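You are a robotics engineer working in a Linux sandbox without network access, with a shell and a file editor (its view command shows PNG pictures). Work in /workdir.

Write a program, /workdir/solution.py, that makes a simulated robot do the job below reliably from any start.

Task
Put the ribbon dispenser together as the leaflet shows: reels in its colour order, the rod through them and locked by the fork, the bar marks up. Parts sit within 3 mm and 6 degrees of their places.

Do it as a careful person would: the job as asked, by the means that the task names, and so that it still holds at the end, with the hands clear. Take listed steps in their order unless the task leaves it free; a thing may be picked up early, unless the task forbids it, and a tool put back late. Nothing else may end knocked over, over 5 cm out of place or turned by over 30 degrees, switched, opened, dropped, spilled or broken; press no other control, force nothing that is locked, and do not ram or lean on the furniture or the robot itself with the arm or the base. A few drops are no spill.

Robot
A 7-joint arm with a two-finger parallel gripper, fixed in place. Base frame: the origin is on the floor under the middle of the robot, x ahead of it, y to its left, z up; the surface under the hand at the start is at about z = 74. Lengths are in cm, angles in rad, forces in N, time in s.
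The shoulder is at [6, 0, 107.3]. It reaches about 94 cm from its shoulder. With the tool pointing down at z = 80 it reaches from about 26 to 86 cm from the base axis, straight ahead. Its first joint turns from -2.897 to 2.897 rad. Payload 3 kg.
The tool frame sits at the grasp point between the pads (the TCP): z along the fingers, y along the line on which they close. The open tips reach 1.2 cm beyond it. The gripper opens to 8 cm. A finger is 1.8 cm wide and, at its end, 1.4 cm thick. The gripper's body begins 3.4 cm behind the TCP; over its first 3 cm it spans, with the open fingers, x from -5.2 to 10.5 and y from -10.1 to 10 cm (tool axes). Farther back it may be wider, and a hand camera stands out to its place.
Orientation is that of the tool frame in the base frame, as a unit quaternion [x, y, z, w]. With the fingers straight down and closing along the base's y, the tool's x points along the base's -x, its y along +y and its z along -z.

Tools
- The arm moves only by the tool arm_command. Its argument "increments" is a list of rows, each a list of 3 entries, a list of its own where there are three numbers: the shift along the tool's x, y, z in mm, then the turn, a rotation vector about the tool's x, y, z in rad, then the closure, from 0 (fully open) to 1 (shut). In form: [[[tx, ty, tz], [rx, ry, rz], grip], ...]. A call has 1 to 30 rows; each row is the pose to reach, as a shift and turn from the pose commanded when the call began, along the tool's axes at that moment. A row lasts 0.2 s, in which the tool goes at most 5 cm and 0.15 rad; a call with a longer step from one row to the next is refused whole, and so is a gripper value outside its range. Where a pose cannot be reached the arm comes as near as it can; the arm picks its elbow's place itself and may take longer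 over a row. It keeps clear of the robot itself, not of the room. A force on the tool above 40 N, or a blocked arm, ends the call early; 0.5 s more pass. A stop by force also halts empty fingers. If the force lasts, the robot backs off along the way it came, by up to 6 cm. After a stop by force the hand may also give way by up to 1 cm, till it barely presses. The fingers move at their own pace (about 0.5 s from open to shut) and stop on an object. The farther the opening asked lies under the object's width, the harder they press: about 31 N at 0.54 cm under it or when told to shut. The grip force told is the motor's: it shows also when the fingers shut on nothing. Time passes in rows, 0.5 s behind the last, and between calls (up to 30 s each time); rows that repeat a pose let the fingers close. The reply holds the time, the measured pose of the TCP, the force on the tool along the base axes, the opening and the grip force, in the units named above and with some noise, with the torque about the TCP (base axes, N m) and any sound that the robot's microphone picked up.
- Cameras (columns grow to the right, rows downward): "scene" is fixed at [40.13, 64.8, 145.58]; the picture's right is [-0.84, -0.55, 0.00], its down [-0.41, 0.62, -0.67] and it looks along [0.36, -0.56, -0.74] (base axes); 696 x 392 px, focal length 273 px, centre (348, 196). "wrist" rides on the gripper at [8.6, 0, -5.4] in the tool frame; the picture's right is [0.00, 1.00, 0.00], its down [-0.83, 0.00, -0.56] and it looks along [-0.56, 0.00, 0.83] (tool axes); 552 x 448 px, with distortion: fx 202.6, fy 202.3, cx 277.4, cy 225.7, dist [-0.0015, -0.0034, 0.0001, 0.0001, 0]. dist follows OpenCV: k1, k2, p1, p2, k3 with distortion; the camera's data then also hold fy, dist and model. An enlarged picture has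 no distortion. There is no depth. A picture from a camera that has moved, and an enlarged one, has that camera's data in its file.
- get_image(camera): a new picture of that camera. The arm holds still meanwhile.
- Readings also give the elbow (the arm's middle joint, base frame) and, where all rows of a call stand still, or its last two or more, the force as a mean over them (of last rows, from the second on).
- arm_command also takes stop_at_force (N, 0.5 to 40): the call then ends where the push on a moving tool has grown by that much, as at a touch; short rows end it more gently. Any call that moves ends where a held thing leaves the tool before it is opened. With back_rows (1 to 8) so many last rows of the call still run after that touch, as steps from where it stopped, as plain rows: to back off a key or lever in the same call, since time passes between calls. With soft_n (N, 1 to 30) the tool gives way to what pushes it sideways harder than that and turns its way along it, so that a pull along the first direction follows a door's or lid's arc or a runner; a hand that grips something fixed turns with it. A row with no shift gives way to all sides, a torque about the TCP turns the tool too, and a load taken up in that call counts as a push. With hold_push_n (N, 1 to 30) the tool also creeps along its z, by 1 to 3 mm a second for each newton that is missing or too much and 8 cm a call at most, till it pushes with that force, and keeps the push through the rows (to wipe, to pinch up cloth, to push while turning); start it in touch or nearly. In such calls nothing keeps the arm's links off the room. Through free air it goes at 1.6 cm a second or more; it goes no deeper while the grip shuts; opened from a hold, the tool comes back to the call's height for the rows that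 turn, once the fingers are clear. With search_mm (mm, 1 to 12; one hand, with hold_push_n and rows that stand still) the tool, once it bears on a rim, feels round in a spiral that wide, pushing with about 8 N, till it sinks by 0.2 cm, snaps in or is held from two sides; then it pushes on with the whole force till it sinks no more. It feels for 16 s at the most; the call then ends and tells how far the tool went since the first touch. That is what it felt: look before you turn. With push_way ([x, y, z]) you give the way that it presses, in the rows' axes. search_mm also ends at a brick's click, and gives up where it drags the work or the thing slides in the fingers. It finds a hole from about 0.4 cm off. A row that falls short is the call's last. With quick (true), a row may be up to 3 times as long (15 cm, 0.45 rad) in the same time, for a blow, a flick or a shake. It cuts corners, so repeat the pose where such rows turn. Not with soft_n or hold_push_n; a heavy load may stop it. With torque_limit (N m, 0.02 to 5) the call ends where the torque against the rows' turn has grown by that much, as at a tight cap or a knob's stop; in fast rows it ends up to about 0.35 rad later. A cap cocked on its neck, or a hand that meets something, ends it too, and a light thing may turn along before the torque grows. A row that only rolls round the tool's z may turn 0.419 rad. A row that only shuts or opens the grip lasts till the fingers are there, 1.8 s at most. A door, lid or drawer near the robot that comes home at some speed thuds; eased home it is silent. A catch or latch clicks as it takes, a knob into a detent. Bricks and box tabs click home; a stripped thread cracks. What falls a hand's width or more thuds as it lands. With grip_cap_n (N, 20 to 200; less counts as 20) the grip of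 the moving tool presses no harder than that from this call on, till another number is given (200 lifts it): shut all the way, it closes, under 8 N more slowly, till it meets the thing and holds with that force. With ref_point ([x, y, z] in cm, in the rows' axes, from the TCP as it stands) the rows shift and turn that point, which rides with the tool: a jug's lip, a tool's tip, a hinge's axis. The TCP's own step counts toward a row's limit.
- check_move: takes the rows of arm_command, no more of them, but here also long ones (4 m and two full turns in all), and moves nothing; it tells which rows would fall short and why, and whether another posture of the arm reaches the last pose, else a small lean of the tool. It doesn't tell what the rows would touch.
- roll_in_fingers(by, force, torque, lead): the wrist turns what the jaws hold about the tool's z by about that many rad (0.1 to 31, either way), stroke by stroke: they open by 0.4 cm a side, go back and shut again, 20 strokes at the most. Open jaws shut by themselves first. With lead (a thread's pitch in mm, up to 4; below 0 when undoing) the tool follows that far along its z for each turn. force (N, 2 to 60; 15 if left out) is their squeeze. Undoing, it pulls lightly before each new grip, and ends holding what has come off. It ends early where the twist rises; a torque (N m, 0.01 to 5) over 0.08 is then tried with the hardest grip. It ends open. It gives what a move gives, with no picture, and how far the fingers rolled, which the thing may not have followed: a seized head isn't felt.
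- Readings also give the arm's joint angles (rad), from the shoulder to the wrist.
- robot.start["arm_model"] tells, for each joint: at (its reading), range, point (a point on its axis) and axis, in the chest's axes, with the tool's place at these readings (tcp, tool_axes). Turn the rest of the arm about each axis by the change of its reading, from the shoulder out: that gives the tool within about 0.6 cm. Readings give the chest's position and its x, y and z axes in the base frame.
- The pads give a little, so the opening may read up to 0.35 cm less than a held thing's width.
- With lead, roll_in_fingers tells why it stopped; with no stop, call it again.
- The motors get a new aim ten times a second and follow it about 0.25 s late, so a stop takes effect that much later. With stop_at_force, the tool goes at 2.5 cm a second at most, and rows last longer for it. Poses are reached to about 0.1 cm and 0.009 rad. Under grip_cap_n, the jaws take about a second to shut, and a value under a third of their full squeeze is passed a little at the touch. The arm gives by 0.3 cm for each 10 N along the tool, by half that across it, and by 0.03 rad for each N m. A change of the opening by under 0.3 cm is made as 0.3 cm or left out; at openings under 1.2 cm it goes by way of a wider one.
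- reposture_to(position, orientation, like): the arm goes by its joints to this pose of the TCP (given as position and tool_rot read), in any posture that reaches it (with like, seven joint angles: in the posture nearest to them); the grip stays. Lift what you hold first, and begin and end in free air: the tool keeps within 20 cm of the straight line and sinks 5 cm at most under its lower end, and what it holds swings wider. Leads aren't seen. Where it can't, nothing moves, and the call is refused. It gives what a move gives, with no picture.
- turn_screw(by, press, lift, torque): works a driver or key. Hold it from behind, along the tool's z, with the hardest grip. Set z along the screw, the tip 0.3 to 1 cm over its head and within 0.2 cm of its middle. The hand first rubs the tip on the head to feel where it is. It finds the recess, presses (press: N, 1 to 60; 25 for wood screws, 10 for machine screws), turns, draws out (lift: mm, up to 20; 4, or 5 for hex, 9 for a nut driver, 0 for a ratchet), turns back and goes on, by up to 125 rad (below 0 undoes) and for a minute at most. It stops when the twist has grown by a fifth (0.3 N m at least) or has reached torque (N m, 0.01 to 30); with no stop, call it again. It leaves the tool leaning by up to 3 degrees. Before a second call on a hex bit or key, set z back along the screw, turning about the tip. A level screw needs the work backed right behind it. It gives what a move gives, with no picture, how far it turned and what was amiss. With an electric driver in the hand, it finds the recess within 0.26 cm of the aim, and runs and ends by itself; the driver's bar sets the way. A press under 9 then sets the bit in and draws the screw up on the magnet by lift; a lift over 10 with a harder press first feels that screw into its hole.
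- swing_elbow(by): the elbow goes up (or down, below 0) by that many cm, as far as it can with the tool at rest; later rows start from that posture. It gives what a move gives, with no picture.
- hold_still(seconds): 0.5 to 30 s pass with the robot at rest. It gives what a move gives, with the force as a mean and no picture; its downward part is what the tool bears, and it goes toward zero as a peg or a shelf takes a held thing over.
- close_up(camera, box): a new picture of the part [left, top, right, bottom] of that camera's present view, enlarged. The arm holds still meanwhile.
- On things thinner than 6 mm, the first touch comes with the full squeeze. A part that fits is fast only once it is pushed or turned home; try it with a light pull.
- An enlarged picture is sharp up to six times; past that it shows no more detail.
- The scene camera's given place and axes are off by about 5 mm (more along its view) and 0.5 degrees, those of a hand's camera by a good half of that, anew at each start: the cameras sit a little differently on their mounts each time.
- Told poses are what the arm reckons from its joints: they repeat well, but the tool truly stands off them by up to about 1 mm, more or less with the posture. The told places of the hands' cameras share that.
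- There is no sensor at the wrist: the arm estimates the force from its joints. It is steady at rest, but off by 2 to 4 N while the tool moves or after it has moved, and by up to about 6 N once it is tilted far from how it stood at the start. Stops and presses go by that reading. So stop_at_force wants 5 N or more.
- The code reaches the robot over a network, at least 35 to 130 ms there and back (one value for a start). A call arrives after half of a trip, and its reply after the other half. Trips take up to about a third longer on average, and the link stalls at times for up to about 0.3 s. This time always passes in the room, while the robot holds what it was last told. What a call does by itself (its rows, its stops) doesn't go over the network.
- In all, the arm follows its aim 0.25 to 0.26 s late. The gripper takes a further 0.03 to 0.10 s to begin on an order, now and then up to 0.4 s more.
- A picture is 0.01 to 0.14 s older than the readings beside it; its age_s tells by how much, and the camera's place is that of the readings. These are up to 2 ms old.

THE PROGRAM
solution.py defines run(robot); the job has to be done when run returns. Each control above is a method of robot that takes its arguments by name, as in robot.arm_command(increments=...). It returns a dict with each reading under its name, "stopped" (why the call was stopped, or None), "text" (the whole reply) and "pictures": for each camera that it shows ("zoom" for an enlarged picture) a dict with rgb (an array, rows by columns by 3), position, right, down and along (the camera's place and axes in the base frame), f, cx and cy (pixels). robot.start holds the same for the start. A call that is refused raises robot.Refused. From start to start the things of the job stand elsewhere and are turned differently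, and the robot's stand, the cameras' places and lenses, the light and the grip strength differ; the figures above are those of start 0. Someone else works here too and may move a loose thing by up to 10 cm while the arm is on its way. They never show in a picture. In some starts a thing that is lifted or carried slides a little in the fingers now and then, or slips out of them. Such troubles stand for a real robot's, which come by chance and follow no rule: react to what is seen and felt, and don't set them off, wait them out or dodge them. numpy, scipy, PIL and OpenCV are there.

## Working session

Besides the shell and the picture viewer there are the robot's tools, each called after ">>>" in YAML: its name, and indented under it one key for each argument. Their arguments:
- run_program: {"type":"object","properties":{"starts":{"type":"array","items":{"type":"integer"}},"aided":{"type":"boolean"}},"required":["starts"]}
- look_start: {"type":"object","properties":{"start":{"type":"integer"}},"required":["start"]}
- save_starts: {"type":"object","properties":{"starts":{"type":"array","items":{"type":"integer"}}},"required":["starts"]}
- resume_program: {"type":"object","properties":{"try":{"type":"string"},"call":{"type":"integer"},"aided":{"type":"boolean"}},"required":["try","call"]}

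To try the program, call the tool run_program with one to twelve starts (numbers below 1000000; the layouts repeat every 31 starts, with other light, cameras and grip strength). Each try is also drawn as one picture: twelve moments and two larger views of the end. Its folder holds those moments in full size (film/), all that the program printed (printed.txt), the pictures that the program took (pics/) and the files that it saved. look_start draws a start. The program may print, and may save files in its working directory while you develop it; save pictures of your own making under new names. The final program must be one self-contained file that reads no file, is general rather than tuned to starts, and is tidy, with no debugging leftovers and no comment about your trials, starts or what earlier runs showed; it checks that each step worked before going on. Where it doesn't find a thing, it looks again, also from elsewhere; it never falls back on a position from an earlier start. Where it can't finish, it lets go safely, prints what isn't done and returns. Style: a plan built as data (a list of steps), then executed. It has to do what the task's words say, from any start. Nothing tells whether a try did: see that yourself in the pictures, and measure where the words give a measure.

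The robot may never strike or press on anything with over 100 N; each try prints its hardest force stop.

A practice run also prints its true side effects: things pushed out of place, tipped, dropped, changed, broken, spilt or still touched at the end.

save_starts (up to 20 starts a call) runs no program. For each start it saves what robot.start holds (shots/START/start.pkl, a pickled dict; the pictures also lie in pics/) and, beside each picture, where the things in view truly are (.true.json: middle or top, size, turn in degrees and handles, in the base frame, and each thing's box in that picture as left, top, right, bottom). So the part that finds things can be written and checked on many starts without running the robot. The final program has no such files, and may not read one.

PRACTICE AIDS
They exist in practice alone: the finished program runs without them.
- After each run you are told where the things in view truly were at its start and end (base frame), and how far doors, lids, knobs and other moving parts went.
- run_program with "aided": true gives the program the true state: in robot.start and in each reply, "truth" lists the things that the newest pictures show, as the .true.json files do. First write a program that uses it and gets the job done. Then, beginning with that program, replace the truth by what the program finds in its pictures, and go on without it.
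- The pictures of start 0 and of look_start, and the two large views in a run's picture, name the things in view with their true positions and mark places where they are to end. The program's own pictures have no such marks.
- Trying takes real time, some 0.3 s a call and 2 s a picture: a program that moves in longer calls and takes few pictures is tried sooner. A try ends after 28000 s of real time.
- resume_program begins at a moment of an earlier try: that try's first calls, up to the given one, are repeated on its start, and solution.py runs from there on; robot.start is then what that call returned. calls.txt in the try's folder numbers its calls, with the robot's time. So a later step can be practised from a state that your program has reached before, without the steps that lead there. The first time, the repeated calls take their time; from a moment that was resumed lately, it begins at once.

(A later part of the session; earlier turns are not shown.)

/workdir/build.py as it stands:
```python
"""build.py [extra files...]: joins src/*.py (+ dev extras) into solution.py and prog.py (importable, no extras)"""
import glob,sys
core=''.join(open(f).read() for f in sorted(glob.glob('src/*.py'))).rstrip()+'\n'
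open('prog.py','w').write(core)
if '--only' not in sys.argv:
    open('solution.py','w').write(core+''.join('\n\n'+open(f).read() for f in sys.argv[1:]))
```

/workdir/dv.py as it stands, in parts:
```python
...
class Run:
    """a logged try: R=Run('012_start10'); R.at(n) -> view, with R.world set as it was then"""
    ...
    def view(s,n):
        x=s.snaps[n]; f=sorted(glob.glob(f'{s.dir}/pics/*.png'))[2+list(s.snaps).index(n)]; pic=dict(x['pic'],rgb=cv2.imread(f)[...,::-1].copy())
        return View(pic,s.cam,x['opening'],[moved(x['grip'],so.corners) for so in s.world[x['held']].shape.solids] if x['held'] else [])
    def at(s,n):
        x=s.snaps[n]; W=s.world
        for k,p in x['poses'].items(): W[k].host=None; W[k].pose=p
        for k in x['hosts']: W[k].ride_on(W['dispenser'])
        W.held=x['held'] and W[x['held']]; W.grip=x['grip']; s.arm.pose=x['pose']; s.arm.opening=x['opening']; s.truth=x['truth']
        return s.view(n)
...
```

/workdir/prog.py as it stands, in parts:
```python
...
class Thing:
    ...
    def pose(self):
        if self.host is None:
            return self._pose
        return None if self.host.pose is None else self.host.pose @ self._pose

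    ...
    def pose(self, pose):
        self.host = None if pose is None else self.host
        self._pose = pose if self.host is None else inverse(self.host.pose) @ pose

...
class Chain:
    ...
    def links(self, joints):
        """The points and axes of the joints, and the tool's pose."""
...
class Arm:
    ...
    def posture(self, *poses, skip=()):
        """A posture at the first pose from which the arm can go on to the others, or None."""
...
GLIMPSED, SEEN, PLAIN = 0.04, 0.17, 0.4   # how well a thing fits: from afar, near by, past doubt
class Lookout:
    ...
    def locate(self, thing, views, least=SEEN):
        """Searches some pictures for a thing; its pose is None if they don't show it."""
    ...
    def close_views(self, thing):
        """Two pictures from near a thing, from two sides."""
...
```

```bash
cd /workdir && cat src/10_geom.py src/20_shapes.py; cat t4.py; cat ed.py lg.sh
```

```text
"""Puts the ribbon dispenser together as its leaflet shows.

Lengths are in cm and angles in degrees (joint angles in rad). A pose is a 4 x 4 matrix in the
base frame. Every thing has a model of convex solids, which serves both to find it in the
pictures and to keep the hand clear of it.
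"""
import itertools
from contextlib import contextmanager, suppress
from dataclasses import dataclass
from functools import cache, cached_property

import cv2
import numpy as np
from scipy import ndimage
from scipy.spatial import ConvexHull
from scipy.spatial.transform import Rotation


class Trouble(Exception):
    """Something went otherwise than planned; the step may be tried again."""


# ------------------------------------------------------------------------------------ poses

def shift(x=0.0, y=0.0, z=0.0):
    pose = np.eye(4)
    pose[:3, 3] = x, y, z
    return pose


def turn(axis, degrees):
    pose = np.eye(4)
    pose[:3, :3] = Rotation.from_euler(axis, degrees, degrees=True).as_matrix()
    return pose


def make_pose(position, rotation):
    pose = shift(*position)
    pose[:3, :3] = rotation
    return pose


def inverse(pose):
    return make_pose(-pose[:3, :3].T @ pose[:3, 3], pose[:3, :3].T)


def moved(pose, points):
    return np.asarray(points, float) @ pose[:3, :3].T + pose[:3, 3]


def raised(pose, height):
    return shift(z=height) @ pose


def nudged(pose, step, pivot=None):
    """The pose shifted by step[:3] and turned by the rotation vector step[3:] about a point."""
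    pivot = pose[:3, 3] if pivot is None else pivot
    spin = Rotation.from_rotvec(step[3:]).as_matrix()
    return make_pose(pivot + step[:3] + spin @ (pose[:3, 3] - pivot), spin @ pose[:3, :3])


def step_between(start, end):
    spin = Rotation.from_matrix(end[:3, :3] @ start[:3, :3].T).as_rotvec()
    return np.r_[end[:3, 3] - start[:3, 3], spin]


def apart(first, second):
    """The distance and the angle between two poses."""
    step = step_between(first, second)
    return np.linalg.norm(step[:3]), np.degrees(np.linalg.norm(step[3:]))


def between(start, end, count):
    """So many poses on the straight way, the end included."""
    step = step_between(start, end)
    return [nudged(start, step * (k + 1) / count) for k in range(count)]


def along_path(poses, spacing=1.5):
    """The given poses, and others on the straight ways between them."""
    yield poses[0]
    for start, end in zip(poses, poses[1:]):
        distance, angle = apart(start, end)
        yield from between(start, end, int(np.ceil((distance + angle / 4) / spacing - 0.01)))


def unit(vectors):
    return vectors / np.maximum(np.linalg.norm(vectors, axis=-1, keepdims=True), 1e-9)


def heading(vector):
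    return np.degrees(np.arctan2(vector[1], vector[0]))


def tool_down(position, yaw, tilt=0.0):
    """The tool pointing down; its camera looks along yaw, and a tilt lowers the camera."""
    return shift(*position) @ turn("z", yaw) @ turn("y", 180 - tilt)


# ----------------------------------------------------------------------------------- shapes

class Solid:
    """The convex hull of some corners, in one colour."""

    def __init__(self, corners, colour=None, crisp=True):
        self.corners, self.colour, self.crisp = np.asarray(corners, float), colour, crisp
        self.hull = ConvexHull(self.corners)
        _, first = np.unique(np.round(self.hull.equations, 4) + 0.0, axis=0, return_index=True)
        self.planes = self.hull.equations[first]

    def edges(self):
        """Each edge as its two ends and the normals of the two faces that meet there."""
        normals = self.hull.equations[:, :3]
        for face, neighbours in enumerate(self.hull.neighbors):
            for corner, other in enumerate(neighbours):
                if other > face and normals[face] @ normals[other] < 0.9995:
                    ends = self.corners[np.delete(self.hull.simplices[face], corner)]
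                    yield ends[0], ends[1], normals[face], normals[other]

    def scatter(self, spacing):
        """Points spread over the faces, with their normals."""
        triangles = self.corners[self.hull.simplices]
        sides = triangles[:, 1:] - triangles[:, :1]
        areas = np.linalg.norm(np.cross(sides[:, 0], sides[:, 1]), axis=1) / 2
        count = np.arange(int(areas.sum() / spacing ** 2) + 1)
        faces = np.searchsorted(np.cumsum(areas) / areas.sum(), (count + 0.5) / len(count))
        mix = np.outer(count, (0.7548777, 0.5698403)) % 1
        mix = np.where(mix.sum(1, keepdims=True) > 1, 1 - mix, mix)
        points = triangles[faces, 0] + np.einsum("nk,nkd->nd", mix, sides[faces])
        return points, self.hull.equations[faces, :3]


def span(half_or_range):
    return (-half_or_range, half_or_range) if np.isscalar(half_or_range) else half_or_range


def box(x, y, z, colour=None, crisp=True):
    """Each extent is a half width or a range."""
    return Solid(list(itertools.product(span(x), span(y), span(z))), colour, crisp)


def prism(axis, extent, outline, colour=None, crisp=True):
    return Solid([np.insert(point, axis, end) for point in np.array(outline, float)
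                  for end in span(extent)], colour, crisp)


def ring(axis, centre, radius, sides=24):
    angles = (np.arange(sides) + 0.5) * 2 * np.pi / sides
    radius = radius * 2 / (1 + np.cos(np.pi / sides))
    return np.insert(radius * np.c_[np.cos(angles), np.sin(angles)], axis, 0.0, axis=1) + centre


def lathe(axis, profile, colour, centre=(0, 0, 0), sides=24):
    """A round solid; the profile lists (place along the axis, radius)."""
    return Solid(np.vstack([ring(axis, centre + np.eye(3)[axis] * along, radius, sides)
                            for along, radius in profile]), colour)


def rectangle(x, y, z):
    (left, right), (near, far) = span(x), span(y)
    return np.array([(left, near, z), (right, near, z), (right, far, z), (left, far, z)], float)


def stations(start, end, spacing):
    count = max(1, round(np.linalg.norm(end - start) / spacing))
    return start + np.outer((np.arange(count) + 0.5) / count, end - start)


class Shape:
    """Solids, plus marks: outlines drawn on a face, each given with that face's normal."""

    def __init__(self, solids, marks=(), grain=0.3, paint=None, detail=700):
        self.solids, self.marks, self.grain = solids, marks, grain
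        self.paint, self.detail = paint, detail
        self.planes = np.vstack([solid.planes for solid in solids])
        self.firsts = np.cumsum([0] + [len(solid.planes) for solid in solids[:-1]])
        self.corners = np.vstack([solid.corners for solid in solids])
        self.low, self.high = self.corners.min(0), self.corners.max(0)
        self.centre = (self.low + self.high) / 2
        self.radius = np.linalg.norm(self.corners - self.centre, axis=1).max()
        self.colours = [COLOURS.index(solid.colour) for solid in solids if solid.colour]

    def gap(self, points, radii=0.0):
        """A lower bound of the distance to each point or ball, below zero inside."""
        gaps = np.maximum(self.low - points, points - self.high).max(1)
        near = gaps - radii < 1.5
        if near.any():
            heights = self.planes[:, :3] @ points[near].T + self.planes[:, 3:]
            gaps[near] = np.maximum.reduceat(heights, self.firsts).min(0).clip(gaps[near])
        return gaps - radii

    def hides(self, points, eye, slack=0.03):
        """Which points are hidden from the eye by this shape."""
        hidden = np.zeros(len(points), bool)
        rays = eye - points
        nearest = np.clip(np.sum((self.centre - points) * rays, 1) / np.sum(rays ** 2, 1), 0, 1)
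        near = np.linalg.norm(points + nearest[:, None] * rays - self.centre, axis=1) < self.radius
        heights = self.planes[:, :3] @ points[near].T + self.planes[:, 3:] + slack
        slopes = self.planes[:, :3] @ rays[near].T
        crossing = -heights / np.where(np.abs(slopes) < 1e-9, 1e-9, slopes)
        enter = np.maximum.reduceat(np.where(slopes <= -1e-9, crossing, 0), self.firsts)
        leave = np.minimum.reduceat(np.where(slopes > -1e-9, crossing, 1), self.firsts)
        hidden[near] = (enter.clip(0) < leave.clip(None, 1)).any(0)
        return hidden

    @cached_property
    def outline(self):
        """Points on the edges, each with its tangent, two face normals and a weight."""
        edges = [(*edge, 1.0 if solid.crisp else 0.2)
                 for solid in self.solids for edge in solid.edges()]
        for loop, normal in self.marks:
            edges += [(start, end, normal, normal, 1.0)
                      for start, end in zip(loop, np.roll(loop, -1, 0))][len(loop) == 2:]
        rows = []
        for start, end, first, second, weight in edges:
            points = stations(start, end, self.grain)
            weight *= min(1.0, np.linalg.norm(end - start) / self.grain)
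            rows += [np.r_[point, unit(end - start), first, second, weight] for point in points]
        points, tangents, first, second, weights = np.hsplit(np.array(rows), (3, 6, 9, 12))
        bare = np.ones(len(points), bool)
        for face, other in ((first, second), (second, first)):
            inward = unit(np.round(face * np.sum(face * other, 1, keepdims=True) - other, 6))
            bare &= self.gap(points + 0.03 * (face + inward)) > 0
        return points[bare], tangents[bare], first[bare], second[bare], weights[bare, 0]

    @cached_property
    def skin(self):
        """Points on the open faces, with their normals, colours and the area of each."""
        spacing = np.sqrt(sum(solid.hull.area for solid in self.solids) / self.detail)
        patches = [solid.scatter(spacing) for solid in self.solids]
        points, normals = (np.vstack(part) for part in zip(*patches))
        colours = np.repeat(self.colours, [len(patch[0]) for patch in patches])
        if self.paint:
            colours = self.paint(points, colours)
        bare = (self.gap(points + 0.03 * normals) > 0) & (colours >= 0)
        return points[bare], normals[bare], colours[bare], spacing ** 2

    @cached_property
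    def probes(self):
        """Points that stand for the shape when it is checked against others."""
        points = np.vstack([self.corners, self.outline[0], self.skin[0]])
        cells = np.round(points / min(0.5 + self.radius / 40, 1.0))
        return points[np.unique(cells, axis=0, return_index=True)[1]]


X, Y, Z = np.eye(3)
RIBBONS = ("red", "pink", "yellow", "green", "blue", "purple")
COLOURS = ("wood", "walnut", "slate", "pale", "black", "ink") + RIBBONS

# The dispenser's origin lies under the middle of its trough. Its x runs from the thick wall
# (fork) to the thin wall (knob), and the pegs are on its -y side.
AXIS_HEIGHT, WALL_TOP, PLATE_TOP = 4.02, 6.4, 1.4
THIN_WALL, THICK_WALL, FORK_SLOT = (8.3, 9.3), (-10.38, -8.3), (-9.65, -9.15)
REEL_PLACES, DIVIDER_PLACES = (-6.8, -3.4, 0.0, 3.4, 6.8), (-5.1, -1.7, 1.7, 5.1)
PEG_X, PEG_Y = 7.0, -5.6
BOARD_SLOTS = [shift(x, 4.2, 2.8) for x in (-10.5, -7, -3.5, 0)]   # where it holds dividers


def dispenser_shape():
    solids = [box((-10.75, 9.5), (-6.73, 4.6), (0, PLATE_TOP), "walnut", crisp=False)]
    solids += [box(wall, 4, (PLATE_TOP, WALL_TOP), "walnut") for wall in (THIN_WALL, THICK_WALL)]
    cradle = np.array([(0.8, PLATE_TOP), (2.35, 2.48), (2.9, 2.48), (2.9, PLATE_TOP)])
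    for side in (-1, 1):
        solids.append(box(8.3, (3.43 * side, 4 * side), (PLATE_TOP, 3.15), "walnut"))
        solids.append(lathe(2, [(PLATE_TOP, 0.27), (2.25, 0.27), (2.4, 0.16)], "yellow",
                            (PEG_X * side, PEG_Y, 0), 12))
        for x in REEL_PLACES:
            left, right = (np.sign(end) * 8.3 if abs(end) > 8 else end
                           for end in (x - 1.45, x + 1.45))
            rib = [(left, PLATE_TOP), (left, 2.85), (left + 0.2, 3.1), (right - 0.2, 3.1),
                   (right, 2.85), (right, PLATE_TOP)]
            solids.append(prism(0, (left, right), cradle * (side, 1), "walnut"))
            solids.append(prism(1, (2.9 * side, 3.43 * side), rib, "walnut"))
    holes = [(THIN_WALL[1], 0.75, X), (THIN_WALL[0], 0.51, -X),
             (THICK_WALL[1], 0.85, X), (THICK_WALL[0], 0.53, -X)]
    marks = [(ring(0, (x, 0, AXIS_HEIGHT), radius, 16), way) for x, radius, way in holes]
    return Shape(solids, marks + [(rectangle(FORK_SLOT, 1.25, WALL_TOP), Z)], 0.4)


def reel_shape(colour):
    bore, hub, label = 0.78, 1.3, 2.2

    def paint(points, colours):
        radius = np.hypot(points[:, 1], points[:, 2])
        face = np.abs(points[:, 0]) > 1.09
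        colours = np.where(face & (radius > hub) & (radius < label), COLOURS.index(colour), colours)
        return np.where(face & (radius < bore), -1, colours)

    solids = [lathe(0, [(-0.93, 2.45), (0.93, 2.45)], colour)]
    solids += [lathe(0, [(0.93 * side, 2.6), (1.1 * side, 2.6)], "pale") for side in (-1, 1)]
    marks = [(ring(0, 1.1 * side * X, radius), side * X)
             for side in (-1, 1) for radius in (bore, hub, label)]
    return Shape(solids, marks, 0.35, paint)


def divider_shape():
    marks = [(ring(0, (0.2 * side, 0, 0.6), 0.75, 16), side * X) for side in (-1, 1)]
    return Shape([box(0.2, 3.35, 2.0, "pale")], marks, 0.2)


def rod_shape():
    profiles = [[(-11.65, 0.1), (-10.7, 0.42), (-10.4, 0.42), (-10.2, 0.22)],
                [(-10.2, 0.22), (-9.4, 0.22)], [(-9.4, 0.41), (8.87, 0.41)]]
    knob = lathe(0, [(8.87, 1.17), (11.68, 1.17)], "black")
    return Shape([lathe(0, profile, "pale", sides=16) for profile in profiles] + [knob], grain=0.25)


def fork_shape():
    prong = np.array([(1.2, -1.04), (1.2, -2.3), (1.0, -2.6), (0.55, -2.6), (0.3, -2.2),
                      (0.3, -1.04)])
    solids = [box(0.63, 1.18, (0.8, 2.6), "red"), box(0.2, 1.2, (-1.04, 0.8), "red")]
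    return Shape(solids + [prism(0, 0.2, prong * (side, 1), "red") for side in (-1, 1)], grain=0.1)


def bar_shape():
    marks = [(ring(2, (x, 0, 0.7 * side), 0.35, 12), side * Z)
             for x in (-PEG_X, PEG_X) for side in (-1, 1)]
    marks += [(np.array([(x, -0.7, 0.7), (x, 0.7, 0.7)]), Z) for x in np.linspace(-5.8, 5.8, 13)]
    return Shape([box(8.5, 0.9, 0.7, "yellow")], marks, 0.25)


def board_shape():
    solids = [box(13.5, 8.5, (0, 0.58), "slate"), box(12.5, (0.15, 8.15), (0.58, 2.05), "slate")]
    rest = np.array([(0, 0.58), (0, 2.2), (1.35, 3.15), (1.65, 2.7), (1.65, 0.58)])
    solids += [prism(0, (x - 0.65, x + 0.65), rest * (side, 1) - (6.5, 0), "slate", crisp=False)
               for x in (-6, 6) for side in (-1, 1)]
    return Shape(solids, [(rectangle((4.18, 4.82), (2.9, 5.5), 2.05), Z)], 0.6)


def tray_shape():
    ridge = np.array([(0.78, 0.6), (2.35, 1.7), (2.9, 1.2), (2.9, 0.6)])
    solids = [prism(0, 8.7, ridge * (side, 1) + (y, 0), "slate")
              for y in (-4.8, 4.8) for side in (-1, 1)]
    return Shape([box(9.5, 9.5, (0, 0.6), "slate")] + solids, grain=0.6)


# The leaflet's page leans back from its foot. Its last panel draws the dispenser from above.
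PAGE = turn("x", 60)
PLAN_VIEW = PAGE @ shift(14.95, 7.1, 0) @ np.diag([0.395, 0.395, 0, 1])


def leaflet_shape():
    def paint(points, colours):
        x, y, depth = moved(inverse(PAGE), points).T
        drawn = np.min([np.maximum(np.abs(x - a) - width, np.abs(y - b) - height)
                        for a, b, width, height in drawings], axis=0)
        colours = np.where(drawn < 0, COLOURS.index("ink"), colours)
        telling = (drawn < 0) | ((drawn > 1.3) & (drawn < 2)) | (y < 1.2)
        return np.where(telling & (depth > -0.01), colours, -1)

    drawings = [(-15.3, 18.8, 3, 1.5), (4.8, 6.6, 3.2, 1.6), (14.7, 6.7, 3.9, 2.2)]
    page = moved(PAGE, rectangle(21, (0.3, 30.3), 0))
    lines = [[(x, 1, 0), (x, 27.2, 0)] for x in (-20.1, -10.05, 0, 10.05, 20.1)]
    lines += [[(-20.1, y, 0), (20.1, y, 0)] for y in (1, 14.1, 27.2)]
    loops = [moved(PAGE, line) for line in lines]
    loops.append(moved(PLAN_VIEW, rectangle((-10.65, 9.5), (-6.7, 4.55), 0)))
    solids = [Solid(np.vstack([page, page - 0.4 * PAGE[:3, 2]]), "pale"),
              Solid(np.vstack([page - 0.2 * PAGE[:3, 2], rectangle(20, (1, 19), 0)]), "ink", False)]
    return Shape(solids, [(loop, PAGE[:3, 2]) for loop in loops], 0.8, paint, 15000)


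def finger_solids(opening):
    pad, shank = rectangle(0.9, (0, 1.5), 1.2), rectangle(1.05, (0.8, 2.65), -3.4)
    parts = [np.vstack([pad, rectangle(0.9, (0, 1.65), -0.6)]),
             np.vstack([rectangle(0.9, (0.6, 1.65), -0.6), shank])]
    return [Solid((part + Y * opening / 2) * (1, side, 1)) for part in parts for side in (-1, 1)]


def surface_points(solids, spacing):
    points = [solid.corners for solid in solids] + [solid.scatter(spacing)[0] for solid in solids]
    points += [stations(*edge[:2], spacing) for solid in solids for edge in solid.edges()]
    return np.vstack(points)


# The gripper's body; the box on one side of it, and the camera with its stalk on the other.
BODY = Solid(np.vstack([rectangle(x, 10.1, z) for x, z in ((1.3, -3.4), (2, -4.2), (3, -15))]))
FITTINGS = [box((-5.2, -2), 1.65, (-8.1, -4.5)),
            prism(1, 1.4, [(9.5, -4.9), (11, -7), (9, -8.3), (7.4, -6.2)]),
            prism(1, 0.6, [(2, -9), (2, -10.3), (8.5, -7.9), (8, -6.8)])]
FINGER_POINTS = surface_points(finger_solids(0.0)[1::2], 0.55)
PALM_POINTS = np.vstack([surface_points([BODY], 1.8), surface_points(FITTINGS, 1.0)])


@cache
def hand_shape(opening):
    return Shape([*finger_solids(opening), BODY, *FITTINGS])


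def hand_probes(opening):
    """Small balls that cover the hand, in the tool frame: their centres and radii."""
    finger = FINGER_POINTS + Y * opening / 2
    radii = np.r_[np.zeros(2 * len(finger)), np.full(len(PALM_POINTS), 0.2)]
    return np.vstack([finger, finger * (1, -1, 1), PALM_POINTS]), radii


"""colour confusion over the dataset and runs"""
from dv import *
from collections import defaultdict
def samples():
    out=defaultdict(list)
    def add(T,views,others,tag):
        pts,nrm,col,area=T.shape.skin
        for v in views:
            f=np.sum(unit(eye_of(v,T.pose)-pts)*nrm,1); P=moved(T.pose,pts); ok=(f>.3); ok[ok]=in_sight(P[ok],v,[T,*others])
            uv=np.round(v.project(P[ok])[0]).astype(int); b=balanced(v)[uv[:,1],uv[:,0]]
            for c in np.unique(col[ok]): out[T.name.split()[-1 if 'reel' in T.name else 0],COLOURS[c]].append((tag,b[col[ok]==c]))
    for n in STARTS:
        W,_=offline(n); d=calibrated(n)
        for name,key in(('rod','reel rod'),('fork','locking fork'),('bar','measuring bar'),('divider 1','reel divider'),('dispenser','disp'),('board','reel divider')):
            T=W[name]; V=d.tagged(key); o=W.known(T)
            if T.pose is None or not V: continue
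            align(T,V,o,LEVEL if T.kind.level else LOOSE*.3,.5); add(T,V,o,n)
        V=d.tagged('ribbon reel')
        for c in RIBBONS:
            T=W[c+' reel']
            if T.pose is not None: align(T,V,W.known(T),LOOSE*.3,.5); add(T,V,W.known(T),n)
    return dict(out)
if __name__=='__main__':
    try: S=pickle.load(open('/tmp/col.pkl','rb'))
    except Exception: S=samples(); pickle.dump(S,open('/tmp/col.pkl','wb'))
    names=COLOURS+('?',)
    for k,L in S.items():
        a=np.vstack([x[1] for x in L])[None]; lab=name_colours(a)[0]; h,s,v=hue_saturation_value(a); cnt=np.bincount(lab,minlength=len(names))/len(lab)
        worst=min(np.mean(AGREEMENT[COLOURS.index(k[1])][name_colours(np.vstack([x[1] for x in L if x[0]==n])[None])[0]]>0) for n in {x[0] for x in L})
        print(k,' '.join('%s %.2f'%(names[i],cnt[i]) for i in np.argsort(-cnt)[:4] if cnt[i]>.01),'| worst %.2f | s'%worst,np.percentile(s,(5,50,95)).round(2),'v',np.percentile(v,(5,25,50,75,95)).round())
"""ed(path)(old,new) edits in place"""
import glob
def ed(prefix):
    p=glob.glob(f'/workdir/src/{prefix}*')[0]
    def rep(a,b):
        s=open(p).read(); assert s.count(a)==1,(p,s.count(a),a); open(p,'w').write(s.replace(a,b))
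    def block(first,upto,b):
        s=open(p).read(); assert s.count(first)==1,(p,s.count(first),first); i=s.index(first); j=s.index(upto,i+1) if upto else len(s); open(p,'w').write(s[:i]+b+s[j:])
    rep.block=block
    return rep
#!/bin/bash
# lg.sh run from to : log lines between two call numbers
sed 's/the force on the tool changed by as much as was asked; the commanded po/force/; s/stopped: stopped in/stop/' runs/$1*/log.txt | awk -v a=$2 -v b=${3:-99999} '$1>=a && $1<=b' | cut -c1-140 | tr -s ' '
```

```bash
cd /workdir && python3 t4.py; ./lg.sh 014_start10 380 470 | head -50; grep -n "" runs/014_start10/calls.txt | sed -n '436,443p' | cut -c1-330
```

```text
('rod', 'pale') pale 0.96 ? 0.03 | worst 0.88 | s [0.01 0.04 0.18] v [115. 151. 175. 198. 267.]
('rod', 'black') black 0.81 pale 0.08 ? 0.06 walnut 0.05 | worst 0.44 | s [0.03 0.07 0.34] v [30. 43. 48. 55. 77.]
('fork', 'red') red 0.93 pink 0.05 ? 0.01 | worst 0.81 | s [0.48 0.73 0.81] v [ 82. 125. 153. 183. 221.]
('bar', 'yellow') yellow 0.99 | worst 0.95 | s [0.67 0.77 0.88] v [148. 185. 202. 221. 246.]
('divider', 'pale') pale 0.92 black 0.07 | worst 0.80 | s [0.01 0.05 0.11] v [ 55.  96. 147. 185. 229.]
('dispenser', 'walnut') walnut 0.94 ? 0.04 pale 0.01 | worst 0.90 | s [0.27 0.46 0.71] v [ 30.  51.  71.  95. 122.]
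('dispenser', 'yellow') ? 0.76 walnut 0.24 | worst 0.00 | s [0.69 0.89 0.98] v [43. 54. 60. 71. 78.]
('board', 'slate') slate 0.89 pale 0.08 black 0.03 | worst 0.84 | s [0.05 0.16 0.2 ] v [ 57.  83. 103. 119. 139.]
('reel', 'pale') pale 0.74 ? 0.08 yellow 0.05 black 0.04 | worst 0.53 | s [0.02 0.1  0.41] v [ 63. 109. 161. 212. 253.]
('reel', 'red') red 0.91 ? 0.05 pink 0.02 pale 0.01 | worst 0.86 | s [0.35 0.73 0.81] v [ 73. 106. 146. 175. 212.]
('reel', 'pink') pink 0.95 pale 0.03 ? 0.01 | worst 0.81 | s [0.26 0.45 0.48] v [ 84. 126. 177. 202. 231.]
('reel', 'yellow') yellow 0.92 ? 0.06 wood 0.02 | worst 0.83 | s [0.41 0.77 0.91] v [ 76. 114. 184. 218. 253.]
('reel', 'green') green 0.89 pale 0.06 ? 0.03 black 0.01 | worst 0.59 | s [0.17 0.5  0.66] v [ 49.  72. 131. 158. 184.]
('reel', 'blue') blue 0.94 pale 0.02 ? 0.02 | worst 0.92 | s [0.27 0.66 0.76] v [ 66.  98. 151. 180. 238.]
('reel', 'purple') purple 0.94 pale 0.05 ? 0.01 | worst 0.87 | s [0.21 0.54 0.6 ] v [ 61.  86. 117. 140. 190.]
 384 623 stock, missing []
 384 623 !! find the rod is not to be found
 384 623 INSTALL rod
 390 637 not located rod
 396 648 stock, missing []
 404 661 not located rod
 412 670 not located rod
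 412 670 stock, missing ['rod']
 418 680 not located rod
 418 680 stock, missing ['rod']
 424 690 not located rod
 424 690 stock, missing ['rod']
 432 700 not located rod
 432 700 stock, missing ['rod']
 432 700 !! find the rod is not to be found
 432 700 INSTALL rod
 438 709 stock, missing []
 438 709 !! find a move was refused: it found no way there; nothing moved
 438 709 INSTALL rod
 438 709 !! find a move was refused: it found no way there; nothing moved
 438 709 INSTALL rod
 438 709 !! find a move was refused: it found no way there; nothing moved
 438 709 INSTALL rod
 438 709 !! find a move was refused: it found no way there; nothing moved
 438 709 INSTALL rod
 438 709 !! find a move was refused: it found no way there; nothing moved
 438 709 INSTALL rod
 438 709 !! find a move was refused: it found no way there; nothing moved
 438 709 INSTALL rod
 438 709 !! find a move was refused: it found no way there; nothing moved
 438 709 INSTALL rod
 438 709 !! find a move was refused: it found no way there; nothing moved
 438 709 INSTALL rod
 438 709 !! find a move was refused: it found no way there; nothing moved
 438 709 finish
436:436 707.5 s get_image
437:437 709.3 s reposture_to
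438:438 709.4 s get_image
439:439 720.5 s arm_command
440:440 722.5 s arm_command
```

```bash
cd /workdir && python3 build.py --only && cat > /tmp/r.py <<'E'
import sys; sys.path.insert(0,'/workdir')
from dv import *
R=Run('014_start10'); R.at(438); A=R.arm
A.joints=A.posture(A.pose); print(A.pose[:3,3],A.joints)
x=R.snaps[max(R.snaps)]; print({k:(None if p is None else p[:3,3].round(1)) for k,p in x['poses'].items() if k in('rod','dispenser')})
class Rob:
    Refused=KeyError
    def reposture_to(s,**k): print('reposture',np.array(k['position']),np.array(k['like']),A.chain.links(np.array(k['like']))[2][:3,2]); raise SystemExit
    def arm_command(s,**k): print('cmd'); raise SystemExit
A.robot=Rob()
R.look.overviews=[R.view(n) for n in (434,436,438) if n in R.snaps]
T=R.world['rod']; T.pose=None; R.look.locate(T,R.look.overviews,GLIMPSED); print(T.pose)
R.look.close_views(T)
E
python3 /tmp/r.py; ls runs/014_start10; grep -i -m3 refus runs/014_start10/*.txt | cut -c1-300
```

```text
[18.01 40.4  99.38] [ 1.281 -0.271  0.     2.583 -0.     0.832  0.134]
{'dispenser': array([38.9, 44.7, 74. ]), 'rod': None}
[[ 0.999 -0.003  0.049  1.399]
 [ 0.004  0.999 -0.031 26.28 ]
 [-0.049  0.032  0.998 76.53 ]
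 [ 0.     0.     0.     1.   ]]
reposture [ -4.479  23.909 103.194] [ 1.983 -0.958  0.     2.954 -0.     1.145  1.601] [-0.  0. -1.]
calls.txt
film
film.png
log.txt
pics
printed.txt
snaps.pkl
solution.py
runs/014_start10/log.txt: 438   709 !! find a move was refused: it found no way there; nothing moved
runs/014_start10/log.txt: 438   709 !! find a move was refused: it found no way there; nothing moved
runs/014_start10/log.txt: 438   709 !! find a move was refused: it found no way there; nothing moved
runs/014_start10/printed.txt:fit the rod: a move was refused: it found no way there; nothing moved
runs/014_start10/printed.txt:fit the rod: a move was refused: it found no way there; nothing moved
runs/014_start10/printed.txt:fit the rod: a move was refused: it found no way there; nothing moved
```

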